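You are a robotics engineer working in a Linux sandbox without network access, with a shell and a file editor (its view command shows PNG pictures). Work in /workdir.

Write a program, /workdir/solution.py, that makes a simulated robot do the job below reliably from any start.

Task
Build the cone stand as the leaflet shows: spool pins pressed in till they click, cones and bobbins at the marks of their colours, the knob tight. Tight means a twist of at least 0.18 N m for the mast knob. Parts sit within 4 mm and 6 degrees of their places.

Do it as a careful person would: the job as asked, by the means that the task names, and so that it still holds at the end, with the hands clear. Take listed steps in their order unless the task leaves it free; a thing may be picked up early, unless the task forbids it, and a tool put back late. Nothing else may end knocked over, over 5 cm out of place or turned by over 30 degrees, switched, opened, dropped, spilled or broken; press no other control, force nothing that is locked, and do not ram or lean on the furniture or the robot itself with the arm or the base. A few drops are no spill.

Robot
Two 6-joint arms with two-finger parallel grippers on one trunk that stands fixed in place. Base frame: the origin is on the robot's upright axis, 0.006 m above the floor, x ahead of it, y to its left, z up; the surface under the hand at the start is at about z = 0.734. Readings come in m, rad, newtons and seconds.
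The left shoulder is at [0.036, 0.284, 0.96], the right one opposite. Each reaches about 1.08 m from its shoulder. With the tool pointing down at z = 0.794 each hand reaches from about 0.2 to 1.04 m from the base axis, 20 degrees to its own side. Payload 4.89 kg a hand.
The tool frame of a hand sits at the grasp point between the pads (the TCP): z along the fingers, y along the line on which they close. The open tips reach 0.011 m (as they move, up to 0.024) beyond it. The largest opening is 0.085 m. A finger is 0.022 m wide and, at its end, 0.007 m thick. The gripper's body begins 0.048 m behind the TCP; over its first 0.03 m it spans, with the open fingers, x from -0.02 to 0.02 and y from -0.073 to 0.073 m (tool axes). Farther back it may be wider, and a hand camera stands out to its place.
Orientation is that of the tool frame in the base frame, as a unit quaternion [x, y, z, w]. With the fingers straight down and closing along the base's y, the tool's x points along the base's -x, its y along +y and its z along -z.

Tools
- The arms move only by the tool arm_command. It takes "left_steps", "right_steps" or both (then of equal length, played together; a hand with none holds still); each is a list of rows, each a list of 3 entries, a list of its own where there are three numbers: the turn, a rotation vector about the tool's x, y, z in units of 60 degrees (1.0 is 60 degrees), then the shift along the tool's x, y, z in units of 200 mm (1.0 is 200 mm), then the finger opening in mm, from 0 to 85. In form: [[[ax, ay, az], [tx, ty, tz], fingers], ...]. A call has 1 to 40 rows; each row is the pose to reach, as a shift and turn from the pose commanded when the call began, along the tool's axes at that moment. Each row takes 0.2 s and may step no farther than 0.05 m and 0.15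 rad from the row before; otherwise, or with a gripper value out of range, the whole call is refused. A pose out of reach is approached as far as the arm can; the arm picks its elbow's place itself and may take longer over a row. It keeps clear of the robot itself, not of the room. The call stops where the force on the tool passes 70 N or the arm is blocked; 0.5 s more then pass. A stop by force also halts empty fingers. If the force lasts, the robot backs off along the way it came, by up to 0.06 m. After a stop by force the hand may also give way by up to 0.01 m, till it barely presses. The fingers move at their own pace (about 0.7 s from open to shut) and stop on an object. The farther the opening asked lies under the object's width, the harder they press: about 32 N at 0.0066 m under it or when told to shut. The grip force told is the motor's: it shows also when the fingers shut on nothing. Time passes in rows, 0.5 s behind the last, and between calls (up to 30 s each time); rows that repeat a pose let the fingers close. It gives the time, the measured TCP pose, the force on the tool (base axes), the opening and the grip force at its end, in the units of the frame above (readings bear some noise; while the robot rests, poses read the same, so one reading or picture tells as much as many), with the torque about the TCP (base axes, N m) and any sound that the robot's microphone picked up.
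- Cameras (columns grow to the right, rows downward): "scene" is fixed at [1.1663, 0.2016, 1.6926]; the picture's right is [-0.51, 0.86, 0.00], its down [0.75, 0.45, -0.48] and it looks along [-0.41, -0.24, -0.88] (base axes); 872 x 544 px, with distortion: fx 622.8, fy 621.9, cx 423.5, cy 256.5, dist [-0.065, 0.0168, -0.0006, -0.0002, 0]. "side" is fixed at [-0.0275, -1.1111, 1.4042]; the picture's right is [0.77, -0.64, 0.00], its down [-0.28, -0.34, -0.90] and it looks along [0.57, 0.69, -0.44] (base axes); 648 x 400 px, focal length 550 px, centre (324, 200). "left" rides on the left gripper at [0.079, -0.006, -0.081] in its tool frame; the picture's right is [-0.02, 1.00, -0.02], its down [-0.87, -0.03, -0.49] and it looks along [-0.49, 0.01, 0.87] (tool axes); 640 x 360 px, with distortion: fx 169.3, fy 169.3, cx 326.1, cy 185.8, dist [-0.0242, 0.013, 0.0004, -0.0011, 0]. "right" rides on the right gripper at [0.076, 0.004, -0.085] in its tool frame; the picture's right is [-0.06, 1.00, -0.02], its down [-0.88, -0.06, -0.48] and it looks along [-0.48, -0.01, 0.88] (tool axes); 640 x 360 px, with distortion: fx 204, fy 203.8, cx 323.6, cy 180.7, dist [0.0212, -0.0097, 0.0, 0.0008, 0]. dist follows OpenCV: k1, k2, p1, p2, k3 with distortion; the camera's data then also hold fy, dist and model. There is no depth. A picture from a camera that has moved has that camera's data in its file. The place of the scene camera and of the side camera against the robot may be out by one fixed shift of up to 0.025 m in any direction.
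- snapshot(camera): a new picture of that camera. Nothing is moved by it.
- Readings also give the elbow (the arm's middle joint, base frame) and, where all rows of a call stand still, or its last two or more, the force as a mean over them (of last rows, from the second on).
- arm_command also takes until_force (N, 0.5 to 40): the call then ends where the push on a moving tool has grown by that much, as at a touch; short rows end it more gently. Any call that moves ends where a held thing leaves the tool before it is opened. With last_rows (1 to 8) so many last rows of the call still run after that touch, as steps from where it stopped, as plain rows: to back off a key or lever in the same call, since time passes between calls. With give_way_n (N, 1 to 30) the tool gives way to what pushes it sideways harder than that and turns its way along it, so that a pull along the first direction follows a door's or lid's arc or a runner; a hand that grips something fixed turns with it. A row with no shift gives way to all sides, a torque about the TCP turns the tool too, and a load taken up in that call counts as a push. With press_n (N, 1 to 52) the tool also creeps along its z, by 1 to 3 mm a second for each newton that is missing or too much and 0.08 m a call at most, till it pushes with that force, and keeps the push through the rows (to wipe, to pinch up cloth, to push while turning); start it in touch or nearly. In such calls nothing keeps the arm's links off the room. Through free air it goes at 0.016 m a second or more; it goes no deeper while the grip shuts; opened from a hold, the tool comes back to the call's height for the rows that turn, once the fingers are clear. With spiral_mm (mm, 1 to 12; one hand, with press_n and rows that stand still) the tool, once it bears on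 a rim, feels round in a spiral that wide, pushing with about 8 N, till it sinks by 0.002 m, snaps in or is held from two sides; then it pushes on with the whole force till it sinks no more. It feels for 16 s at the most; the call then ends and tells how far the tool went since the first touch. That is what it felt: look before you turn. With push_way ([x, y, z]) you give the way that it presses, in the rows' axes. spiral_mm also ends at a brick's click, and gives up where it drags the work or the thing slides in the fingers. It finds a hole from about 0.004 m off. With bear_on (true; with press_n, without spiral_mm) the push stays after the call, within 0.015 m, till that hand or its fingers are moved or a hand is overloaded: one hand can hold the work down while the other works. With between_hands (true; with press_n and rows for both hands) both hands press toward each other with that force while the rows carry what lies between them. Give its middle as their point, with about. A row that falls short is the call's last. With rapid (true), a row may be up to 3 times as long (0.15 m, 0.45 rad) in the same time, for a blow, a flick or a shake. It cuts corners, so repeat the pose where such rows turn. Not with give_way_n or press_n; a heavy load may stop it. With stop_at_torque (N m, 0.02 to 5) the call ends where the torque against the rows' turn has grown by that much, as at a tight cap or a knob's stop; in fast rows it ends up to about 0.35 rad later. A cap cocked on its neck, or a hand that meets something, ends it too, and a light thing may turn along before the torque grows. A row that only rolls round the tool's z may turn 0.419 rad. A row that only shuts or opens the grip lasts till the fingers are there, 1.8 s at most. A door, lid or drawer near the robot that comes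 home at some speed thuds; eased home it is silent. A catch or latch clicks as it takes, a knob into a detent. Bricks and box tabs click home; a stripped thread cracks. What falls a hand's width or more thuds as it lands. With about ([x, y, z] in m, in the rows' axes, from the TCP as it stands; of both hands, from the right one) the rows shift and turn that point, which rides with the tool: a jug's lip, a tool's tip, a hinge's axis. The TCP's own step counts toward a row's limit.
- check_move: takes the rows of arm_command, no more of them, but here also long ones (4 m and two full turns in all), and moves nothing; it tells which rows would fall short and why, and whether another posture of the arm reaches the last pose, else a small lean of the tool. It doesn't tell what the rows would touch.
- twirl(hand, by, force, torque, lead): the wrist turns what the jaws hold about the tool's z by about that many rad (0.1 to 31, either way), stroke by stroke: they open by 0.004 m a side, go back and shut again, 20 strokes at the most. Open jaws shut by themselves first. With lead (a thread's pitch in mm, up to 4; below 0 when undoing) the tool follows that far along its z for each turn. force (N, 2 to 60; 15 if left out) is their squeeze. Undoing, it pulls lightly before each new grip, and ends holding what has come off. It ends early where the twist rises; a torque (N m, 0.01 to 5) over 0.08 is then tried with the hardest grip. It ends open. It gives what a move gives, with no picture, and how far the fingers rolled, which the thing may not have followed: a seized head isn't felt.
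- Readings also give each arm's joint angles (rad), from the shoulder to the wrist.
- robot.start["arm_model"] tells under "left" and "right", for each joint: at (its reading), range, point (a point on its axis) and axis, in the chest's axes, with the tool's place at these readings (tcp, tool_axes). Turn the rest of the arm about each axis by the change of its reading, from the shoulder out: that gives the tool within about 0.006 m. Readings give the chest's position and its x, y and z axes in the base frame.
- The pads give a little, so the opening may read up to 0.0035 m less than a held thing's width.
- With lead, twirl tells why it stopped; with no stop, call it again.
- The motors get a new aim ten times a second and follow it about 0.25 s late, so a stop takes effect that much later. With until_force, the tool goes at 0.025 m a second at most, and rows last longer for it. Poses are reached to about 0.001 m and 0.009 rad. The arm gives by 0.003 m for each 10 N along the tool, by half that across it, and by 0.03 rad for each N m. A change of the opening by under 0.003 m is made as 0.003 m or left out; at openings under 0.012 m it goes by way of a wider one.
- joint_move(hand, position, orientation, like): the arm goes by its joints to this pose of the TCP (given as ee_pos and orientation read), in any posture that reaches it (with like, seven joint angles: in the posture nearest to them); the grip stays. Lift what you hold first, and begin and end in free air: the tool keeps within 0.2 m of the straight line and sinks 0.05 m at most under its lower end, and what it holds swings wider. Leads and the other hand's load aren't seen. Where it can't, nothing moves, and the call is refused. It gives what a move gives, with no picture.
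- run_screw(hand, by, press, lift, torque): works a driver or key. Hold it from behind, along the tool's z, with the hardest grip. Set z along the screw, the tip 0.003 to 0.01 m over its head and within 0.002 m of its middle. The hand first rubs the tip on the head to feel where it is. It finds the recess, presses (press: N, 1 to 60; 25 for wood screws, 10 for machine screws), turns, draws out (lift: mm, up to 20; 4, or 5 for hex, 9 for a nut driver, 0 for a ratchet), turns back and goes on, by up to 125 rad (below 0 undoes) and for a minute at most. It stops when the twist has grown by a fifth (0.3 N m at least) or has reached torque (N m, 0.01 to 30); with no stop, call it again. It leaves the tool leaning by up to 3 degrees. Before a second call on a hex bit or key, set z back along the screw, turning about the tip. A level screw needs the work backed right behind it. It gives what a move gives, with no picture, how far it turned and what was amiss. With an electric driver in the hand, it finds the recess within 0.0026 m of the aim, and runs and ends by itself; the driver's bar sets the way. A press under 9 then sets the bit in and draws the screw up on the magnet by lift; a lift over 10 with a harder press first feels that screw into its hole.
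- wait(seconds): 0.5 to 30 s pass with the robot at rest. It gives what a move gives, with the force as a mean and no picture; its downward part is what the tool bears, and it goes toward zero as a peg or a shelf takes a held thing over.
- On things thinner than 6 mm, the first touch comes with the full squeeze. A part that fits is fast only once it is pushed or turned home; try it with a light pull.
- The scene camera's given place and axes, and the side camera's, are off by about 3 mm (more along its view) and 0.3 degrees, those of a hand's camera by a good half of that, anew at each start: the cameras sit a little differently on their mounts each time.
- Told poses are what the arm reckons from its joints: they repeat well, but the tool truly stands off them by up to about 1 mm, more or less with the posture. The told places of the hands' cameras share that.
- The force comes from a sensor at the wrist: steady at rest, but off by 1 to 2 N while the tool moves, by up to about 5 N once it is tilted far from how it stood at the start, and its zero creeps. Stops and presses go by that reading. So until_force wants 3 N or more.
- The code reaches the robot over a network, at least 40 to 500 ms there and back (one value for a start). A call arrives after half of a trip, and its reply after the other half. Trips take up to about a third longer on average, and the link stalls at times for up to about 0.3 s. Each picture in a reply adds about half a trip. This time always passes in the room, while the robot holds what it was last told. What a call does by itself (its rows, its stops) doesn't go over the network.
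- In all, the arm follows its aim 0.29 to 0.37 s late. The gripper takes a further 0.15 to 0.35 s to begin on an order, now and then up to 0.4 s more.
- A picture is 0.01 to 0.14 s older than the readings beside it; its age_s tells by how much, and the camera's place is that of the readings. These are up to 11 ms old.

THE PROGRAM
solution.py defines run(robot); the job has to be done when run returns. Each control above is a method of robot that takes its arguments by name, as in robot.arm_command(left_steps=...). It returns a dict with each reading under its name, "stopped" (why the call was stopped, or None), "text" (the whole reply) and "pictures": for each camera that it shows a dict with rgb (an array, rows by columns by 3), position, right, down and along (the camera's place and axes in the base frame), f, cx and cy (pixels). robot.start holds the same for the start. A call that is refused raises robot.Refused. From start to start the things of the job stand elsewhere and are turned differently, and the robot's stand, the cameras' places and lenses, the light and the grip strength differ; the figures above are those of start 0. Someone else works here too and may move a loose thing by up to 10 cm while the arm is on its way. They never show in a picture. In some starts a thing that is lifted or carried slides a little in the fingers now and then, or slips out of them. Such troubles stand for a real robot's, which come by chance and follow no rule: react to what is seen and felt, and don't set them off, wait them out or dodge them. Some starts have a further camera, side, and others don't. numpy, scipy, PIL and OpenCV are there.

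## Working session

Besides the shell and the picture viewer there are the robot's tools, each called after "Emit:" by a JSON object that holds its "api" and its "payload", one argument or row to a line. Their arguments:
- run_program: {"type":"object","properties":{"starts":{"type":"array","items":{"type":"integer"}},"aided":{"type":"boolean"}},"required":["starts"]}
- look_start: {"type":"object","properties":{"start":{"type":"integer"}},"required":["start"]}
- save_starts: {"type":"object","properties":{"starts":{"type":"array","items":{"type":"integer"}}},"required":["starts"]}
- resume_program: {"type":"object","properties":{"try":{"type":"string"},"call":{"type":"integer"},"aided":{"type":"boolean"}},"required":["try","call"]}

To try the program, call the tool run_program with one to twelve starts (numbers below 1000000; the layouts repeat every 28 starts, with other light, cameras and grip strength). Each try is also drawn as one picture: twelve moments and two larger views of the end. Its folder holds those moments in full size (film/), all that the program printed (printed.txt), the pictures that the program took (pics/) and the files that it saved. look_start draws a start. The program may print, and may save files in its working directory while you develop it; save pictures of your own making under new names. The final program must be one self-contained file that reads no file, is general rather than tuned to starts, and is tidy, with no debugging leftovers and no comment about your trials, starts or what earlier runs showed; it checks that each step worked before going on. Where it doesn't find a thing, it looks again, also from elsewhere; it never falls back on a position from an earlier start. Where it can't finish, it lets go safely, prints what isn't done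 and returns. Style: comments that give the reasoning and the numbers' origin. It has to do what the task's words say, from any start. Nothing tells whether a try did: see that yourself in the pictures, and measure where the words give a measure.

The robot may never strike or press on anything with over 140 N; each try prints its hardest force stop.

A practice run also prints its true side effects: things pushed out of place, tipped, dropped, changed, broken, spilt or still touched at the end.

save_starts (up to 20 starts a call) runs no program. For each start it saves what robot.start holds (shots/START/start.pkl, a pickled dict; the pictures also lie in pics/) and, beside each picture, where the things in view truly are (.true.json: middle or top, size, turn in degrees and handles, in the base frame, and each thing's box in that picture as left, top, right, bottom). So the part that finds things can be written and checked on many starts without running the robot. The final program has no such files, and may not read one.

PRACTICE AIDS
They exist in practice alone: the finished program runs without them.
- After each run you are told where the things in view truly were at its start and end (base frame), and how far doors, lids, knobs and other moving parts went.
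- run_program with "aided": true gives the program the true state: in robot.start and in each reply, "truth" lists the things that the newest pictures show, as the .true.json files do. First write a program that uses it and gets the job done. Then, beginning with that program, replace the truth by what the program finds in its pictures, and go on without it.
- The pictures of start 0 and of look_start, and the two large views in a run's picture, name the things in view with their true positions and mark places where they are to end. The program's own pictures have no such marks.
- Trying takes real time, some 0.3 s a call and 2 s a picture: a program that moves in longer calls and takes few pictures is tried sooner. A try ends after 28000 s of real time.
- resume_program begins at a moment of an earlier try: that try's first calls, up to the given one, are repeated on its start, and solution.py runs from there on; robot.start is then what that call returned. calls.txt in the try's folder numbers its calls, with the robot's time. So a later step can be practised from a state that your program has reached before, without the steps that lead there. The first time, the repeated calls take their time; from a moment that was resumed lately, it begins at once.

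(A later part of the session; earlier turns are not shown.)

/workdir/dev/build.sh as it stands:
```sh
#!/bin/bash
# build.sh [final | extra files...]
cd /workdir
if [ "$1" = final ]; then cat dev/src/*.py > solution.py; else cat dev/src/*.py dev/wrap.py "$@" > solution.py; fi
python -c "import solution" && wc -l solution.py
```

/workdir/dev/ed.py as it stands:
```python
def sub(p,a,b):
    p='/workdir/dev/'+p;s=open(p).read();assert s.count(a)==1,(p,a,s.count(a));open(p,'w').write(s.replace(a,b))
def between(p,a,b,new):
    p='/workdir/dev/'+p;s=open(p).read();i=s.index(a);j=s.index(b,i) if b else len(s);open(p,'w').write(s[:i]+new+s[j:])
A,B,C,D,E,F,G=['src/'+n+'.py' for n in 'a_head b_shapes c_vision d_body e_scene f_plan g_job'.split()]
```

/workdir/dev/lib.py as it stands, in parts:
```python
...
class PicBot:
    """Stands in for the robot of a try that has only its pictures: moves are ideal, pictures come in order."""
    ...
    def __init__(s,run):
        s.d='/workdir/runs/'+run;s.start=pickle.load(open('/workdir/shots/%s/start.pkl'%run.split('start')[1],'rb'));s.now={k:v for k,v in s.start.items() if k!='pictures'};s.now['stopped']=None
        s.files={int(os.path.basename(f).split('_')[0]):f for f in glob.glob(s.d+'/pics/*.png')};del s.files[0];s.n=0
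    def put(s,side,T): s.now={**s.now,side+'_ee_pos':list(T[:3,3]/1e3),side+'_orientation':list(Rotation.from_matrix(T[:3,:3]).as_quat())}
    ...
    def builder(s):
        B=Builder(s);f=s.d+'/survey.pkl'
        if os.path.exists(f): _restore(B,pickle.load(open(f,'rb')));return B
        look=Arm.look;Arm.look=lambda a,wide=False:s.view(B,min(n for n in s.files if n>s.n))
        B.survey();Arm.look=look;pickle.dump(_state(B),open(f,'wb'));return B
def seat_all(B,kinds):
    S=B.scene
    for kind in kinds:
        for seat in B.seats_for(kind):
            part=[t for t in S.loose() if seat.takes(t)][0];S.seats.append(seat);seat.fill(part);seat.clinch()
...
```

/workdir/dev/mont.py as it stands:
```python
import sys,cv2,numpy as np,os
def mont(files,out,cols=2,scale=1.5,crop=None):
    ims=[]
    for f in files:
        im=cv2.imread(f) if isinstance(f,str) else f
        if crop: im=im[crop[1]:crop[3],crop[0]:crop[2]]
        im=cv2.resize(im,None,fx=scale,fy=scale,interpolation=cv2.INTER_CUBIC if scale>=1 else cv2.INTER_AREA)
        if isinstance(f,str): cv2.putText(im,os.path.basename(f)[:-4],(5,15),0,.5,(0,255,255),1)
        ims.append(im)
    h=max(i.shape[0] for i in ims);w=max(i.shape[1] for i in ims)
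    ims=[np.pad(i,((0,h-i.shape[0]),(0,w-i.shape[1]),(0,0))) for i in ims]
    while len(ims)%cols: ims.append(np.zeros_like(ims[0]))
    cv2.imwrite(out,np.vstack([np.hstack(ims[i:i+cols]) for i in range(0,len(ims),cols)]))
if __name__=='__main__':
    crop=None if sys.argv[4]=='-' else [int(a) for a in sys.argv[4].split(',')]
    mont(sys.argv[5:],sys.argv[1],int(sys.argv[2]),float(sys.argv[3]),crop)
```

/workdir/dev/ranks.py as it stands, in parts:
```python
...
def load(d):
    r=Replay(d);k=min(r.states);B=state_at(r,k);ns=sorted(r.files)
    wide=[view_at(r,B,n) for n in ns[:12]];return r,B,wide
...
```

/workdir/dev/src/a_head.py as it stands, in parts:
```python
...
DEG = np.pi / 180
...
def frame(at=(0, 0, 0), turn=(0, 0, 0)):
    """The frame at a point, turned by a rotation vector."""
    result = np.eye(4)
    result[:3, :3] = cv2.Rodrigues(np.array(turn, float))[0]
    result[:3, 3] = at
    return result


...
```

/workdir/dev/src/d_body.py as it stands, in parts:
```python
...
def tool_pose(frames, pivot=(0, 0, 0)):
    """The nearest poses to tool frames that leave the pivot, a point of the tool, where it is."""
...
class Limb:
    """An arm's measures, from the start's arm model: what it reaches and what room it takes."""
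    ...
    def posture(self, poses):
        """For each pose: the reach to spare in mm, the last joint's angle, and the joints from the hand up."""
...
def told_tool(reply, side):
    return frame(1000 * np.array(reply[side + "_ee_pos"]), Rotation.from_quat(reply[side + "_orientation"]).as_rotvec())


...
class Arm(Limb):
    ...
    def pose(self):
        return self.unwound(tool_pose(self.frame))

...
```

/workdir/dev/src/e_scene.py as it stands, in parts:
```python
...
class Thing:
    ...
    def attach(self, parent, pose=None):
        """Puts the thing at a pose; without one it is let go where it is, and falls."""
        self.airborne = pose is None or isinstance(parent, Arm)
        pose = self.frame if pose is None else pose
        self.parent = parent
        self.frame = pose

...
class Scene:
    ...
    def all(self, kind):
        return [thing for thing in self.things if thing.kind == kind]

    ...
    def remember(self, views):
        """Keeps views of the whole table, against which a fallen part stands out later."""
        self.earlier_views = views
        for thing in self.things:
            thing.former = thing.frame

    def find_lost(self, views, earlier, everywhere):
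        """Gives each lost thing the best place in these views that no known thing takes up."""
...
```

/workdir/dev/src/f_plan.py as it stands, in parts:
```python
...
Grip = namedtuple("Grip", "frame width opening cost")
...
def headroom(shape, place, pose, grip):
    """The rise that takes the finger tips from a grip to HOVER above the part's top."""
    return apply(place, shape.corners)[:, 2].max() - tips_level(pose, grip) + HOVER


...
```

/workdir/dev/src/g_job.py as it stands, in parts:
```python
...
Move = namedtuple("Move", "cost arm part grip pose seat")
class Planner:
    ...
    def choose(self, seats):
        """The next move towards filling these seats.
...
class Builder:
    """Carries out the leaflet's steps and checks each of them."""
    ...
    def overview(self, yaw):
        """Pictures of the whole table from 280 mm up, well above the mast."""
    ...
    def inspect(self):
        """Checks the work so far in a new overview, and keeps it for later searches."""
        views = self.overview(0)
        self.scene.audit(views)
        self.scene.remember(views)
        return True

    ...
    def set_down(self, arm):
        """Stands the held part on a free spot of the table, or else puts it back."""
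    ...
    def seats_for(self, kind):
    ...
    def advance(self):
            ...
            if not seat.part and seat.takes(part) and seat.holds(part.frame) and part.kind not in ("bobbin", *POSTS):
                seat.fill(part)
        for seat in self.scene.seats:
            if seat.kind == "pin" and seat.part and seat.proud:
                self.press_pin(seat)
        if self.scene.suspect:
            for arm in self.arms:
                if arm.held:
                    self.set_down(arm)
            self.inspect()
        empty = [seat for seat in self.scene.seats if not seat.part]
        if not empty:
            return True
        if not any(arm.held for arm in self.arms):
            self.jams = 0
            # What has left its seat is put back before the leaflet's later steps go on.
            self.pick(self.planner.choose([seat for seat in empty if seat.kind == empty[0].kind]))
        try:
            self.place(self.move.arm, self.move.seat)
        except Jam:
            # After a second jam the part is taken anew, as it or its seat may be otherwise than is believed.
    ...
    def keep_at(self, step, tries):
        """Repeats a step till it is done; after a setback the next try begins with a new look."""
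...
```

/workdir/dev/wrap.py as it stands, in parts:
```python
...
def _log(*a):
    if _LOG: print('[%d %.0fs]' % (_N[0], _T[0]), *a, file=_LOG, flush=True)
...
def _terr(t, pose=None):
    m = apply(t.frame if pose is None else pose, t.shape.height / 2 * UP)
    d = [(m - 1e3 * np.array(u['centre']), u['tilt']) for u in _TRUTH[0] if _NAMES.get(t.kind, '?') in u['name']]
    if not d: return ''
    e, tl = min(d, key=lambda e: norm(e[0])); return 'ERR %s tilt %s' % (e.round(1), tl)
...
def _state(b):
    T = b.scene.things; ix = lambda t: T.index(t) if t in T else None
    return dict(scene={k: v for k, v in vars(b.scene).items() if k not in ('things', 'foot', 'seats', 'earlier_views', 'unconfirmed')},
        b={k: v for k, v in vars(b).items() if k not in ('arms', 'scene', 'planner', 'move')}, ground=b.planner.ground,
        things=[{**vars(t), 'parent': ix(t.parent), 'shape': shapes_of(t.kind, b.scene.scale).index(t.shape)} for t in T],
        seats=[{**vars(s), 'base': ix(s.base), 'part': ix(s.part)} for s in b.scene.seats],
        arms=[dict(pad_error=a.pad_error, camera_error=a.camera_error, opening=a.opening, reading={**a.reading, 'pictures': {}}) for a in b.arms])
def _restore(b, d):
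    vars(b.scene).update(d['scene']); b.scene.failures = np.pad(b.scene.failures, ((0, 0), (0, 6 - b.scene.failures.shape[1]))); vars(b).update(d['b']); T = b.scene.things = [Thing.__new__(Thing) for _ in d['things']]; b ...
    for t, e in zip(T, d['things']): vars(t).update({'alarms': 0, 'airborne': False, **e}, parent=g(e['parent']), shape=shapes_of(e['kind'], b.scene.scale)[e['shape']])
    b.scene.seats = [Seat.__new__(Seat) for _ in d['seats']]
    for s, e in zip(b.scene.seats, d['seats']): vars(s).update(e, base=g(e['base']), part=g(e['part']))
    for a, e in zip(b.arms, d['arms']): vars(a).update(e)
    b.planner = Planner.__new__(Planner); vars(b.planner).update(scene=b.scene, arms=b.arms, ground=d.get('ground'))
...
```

Emit:
{"api": "resume_program", "payload": {
  "try": "039_start258",
  "call": 290,
  "aided": true
}}

```text
start 258: the program ran to its end; ended at 1272 s after 181 calls; force stops 0; side effects: none; picture: runs/043_start258/film.png
truly, at the start (base frame, m): cone stand foot middle [0.82, -0.218, 0.764], turned -102.0 degrees; cone holder middle [0.666, -0.197, 0.759], turned 15.0 degrees; thread cone middle [0.874, 0.067, 0.793], turned -147.0 degrees; cone holder middle [0.768, -0.604, 0.759], turned 85.0 degrees; thread cone middle [0.672, -0.027, 0.793], turned 157.0 degrees; cone holder middle [0.866, -0.45, 0.759], turned -120.0 degrees; thread cone middle [0.668, 0.065, 0.793], turned 69.0 degrees; cone holder middle [1.03, -0.552, 0.759], turned -155.0 degrees; thread cone middle [0.764, 0.101, 0.793], turned -75.0 degrees; wound bobbin middle [0.609, -0.015, 0.747], turned 82.0 degrees; wound bobbin middle [0.599, -0.065, 0.747], turned -2.0 degrees; guide mast middle [0.947, -0.562, 0.844], turned 80.0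 degrees; thread guide bar middle [0.88, 0.298, 0.747], turned 161.0 degrees; spool pin middle [0.976, -0.391, 0.785], turned -179.0 degrees; spool pin middle [0.969, -0.432, 0.785], turned 130.0 degrees; spool pin middle [0.962, -0.473, 0.785], turned 92.0 degrees
truly, at the end (base frame, m): cone stand foot middle [0.82, -0.218, 0.764], turned -102.0 degrees; cone holder middle [0.792, -0.335, 0.79], turned 33.0 degrees; thread cone middle [0.843, -0.099, 0.828], turned 81.0 degrees; cone holder middle [0.809, -0.256, 0.79], turned 147.0 degrees; thread cone middle [0.825, -0.178, 0.828], turned 174.0 degrees; cone holder middle [0.825, -0.178, 0.79], turned -78.0 degrees; thread cone middle [0.808, -0.256, 0.828], turned 73.0 degrees; cone holder middle [0.844, -0.1, 0.79], turned -168.0 degrees; thread cone middle [0.791, -0.335, 0.828], turned -105.0 degrees; wound bobbin middle [0.782, -0.127, 0.761], turned 85.0 degrees; wound bobbin middle [0.748, -0.285, 0.761], turned -14.0 degrees; guide mast middle [0.874, -0.23, 0.853], turned 78.0 degrees; thread guide bar middle [0.874, -0.23, 0.932], turned -102.0 degrees; mast knob middle [0.654, -0.328, 0.749], turned 99.0 degrees
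Setback: the bar cannot be brought to its place as it is held
Setback: the bar cannot be brought to its place as it is held
Setback: the bar is not where it was
Setback: the bar cannot be brought to its place as it is held
Setback: the bar cannot be brought to its place as it is held
Setback: the bar is not where it was
Not done: knob not placed, no last check
```

```bash
cd /workdir; d=$(ls -d runs/* | tail -1); echo $d; grep -v "refresh\|cmd {" $d/log.txt | cut -c1-150 | head -90
```

```text
runs/043_start258
[0 0s] /workdir/runs/043_start258 2 True
[24 792s] things bar [ 0.6 -0.1 -0.1] tilt 90; cpu 138
[24 792s] TRUTH [([0.791, 0.028, 0.751], [0.741, 0.761], -167.0, 90)]
[24 792s] MOVE left bar cost 6.9 yaw -167 lean -16 grip [ 4. 19.  6.] -> None [653.  -0. 880.] cpu 183
[31 841s]   picked w 12.4 of 12.4 merit 0.56 ERR [  1.5   1.3 -43.6] tilt 89
[34 848s]   grip [ 0.16 -0.23 -0.  ] s0.45 sh0.69 [ 0.38 -0.28 -0.01] s0.44 sh0.66 ERR [1.  0.4 0.3] tilt 90
[35 852s]   THREAD bar calls 1 gap 0.7
[37 856s] TRUTH [([0.648, -0.005, 0.88], [0.741, 1.02], -112.0, 90)]
[37 856s] LAY 1
[37 856s] MOVE left bar cost 2.2 yaw 45 lean -66 grip [  6.   0. -15.] -> None [781. 127. 754.] cpu 188
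[44 881s]   picked w 20.3 of 20.1 merit 0.60 ERR [  -1.9   -0.5 -176.6] tilt 90
[44 881s] SETBACK the bar cannot be brought to its place as it is held
[44 881s] SETBACK the bar cannot be brought to its place as it is held
[76 953s] AUDIT foo 73/4.2 mas 56/5.2 con 82/7.6 con 82/7.5 con 83/7.8 con 83/7.8 con 79/6.9 con 79/6.9 con 82/6.5 con 82/6.5 hol 57/1.7 hol 63/1.5 ho
[76 953s] TRUTH [([0.648, -0.003, 0.88], [0.741, 1.02], -45.0, 90)]
[76 953s] LAY 2
[76 953s] MOVE left bar cost 2.1 yaw -45 lean 74 grip [ 4. 17.  6.] -> None [776. 108. 751.] cpu 199
[79 968s] SETBACK the bar is not where it was
[101 1014s] things bar [ 0.1 -0.2  1. ] tilt 90; cpu 284
[101 1014s] TRUTH [([0.648, -0.003, 0.88], [0.741, 1.02], -45.0, 90)]
[101 1014s] LAY 3
[101 1014s] MOVE left bar cost 3.7 yaw 46 lean -65 grip [  6.   0. -15.] -> None [783.  90. 754.] cpu 287
[108 1066s]   picked w 20.3 of 20.1 merit 0.57 ERR [  -0.7   -0.4 -176. ] tilt 90
[108 1066s] SETBACK the bar cannot be brought to its place as it is held
[108 1066s] SETBACK the bar cannot be brought to its place as it is held
[140 1139s] AUDIT foo 72/4.2 mas 55/5.3 con 82/7.7 con 82/7.6 con 83/7.8 con 83/7.8 con 78/6.9 con 78/6.9 con 82/6.5 con 82/6.5 hol 57/1.7 hol 61/1.5 
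[140 1139s] TRUTH [([0.648, -0.003, 0.88], [0.741, 1.02], 45.0, 90)]
[140 1139s] LAY 4
[140 1139s] MOVE left bar cost 2.2 yaw -43 lean 74 grip [ 4. 17.  6.] -> None [762.  92. 751.] cpu 298
[144 1154s] SETBACK the bar is not where it was
[166 1199s] things bar [0.1 0.1 1.3] tilt 90; cpu 382
[166 1199s] TRUTH [([0.648, -0.003, 0.88], [0.741, 1.02], 45.0, 90)]
[166 1199s] MOVE right bar cost 0.6 yaw 46 lean 73 grip [ 4.  0. 28.] -> mast [ 874. -230.  926.] cpu 414
[171 1246s]   picked w 20.3 of 20.1 merit 0.74 ERR [   1.5   -0.1 -173.4] tilt 90
[174 1254s]   grip [-0.04  0.07  0.  ] s0.33 sh0.56 [1.48 0.16 0.05] s0.49 sh0.54 ERR [-1.  -2.3 -0.7] tilt 1
[175 1261s]   THREAD bar calls 1 gap -0.3
[178 1264s]   confirm bar m0.75 sh0.93 [0.11 0.15 1.35] t0.1 ERR [-0.1  0.   0. ] tilt 0
[181 1272s] END cpu 415 real 967 rss 352
```

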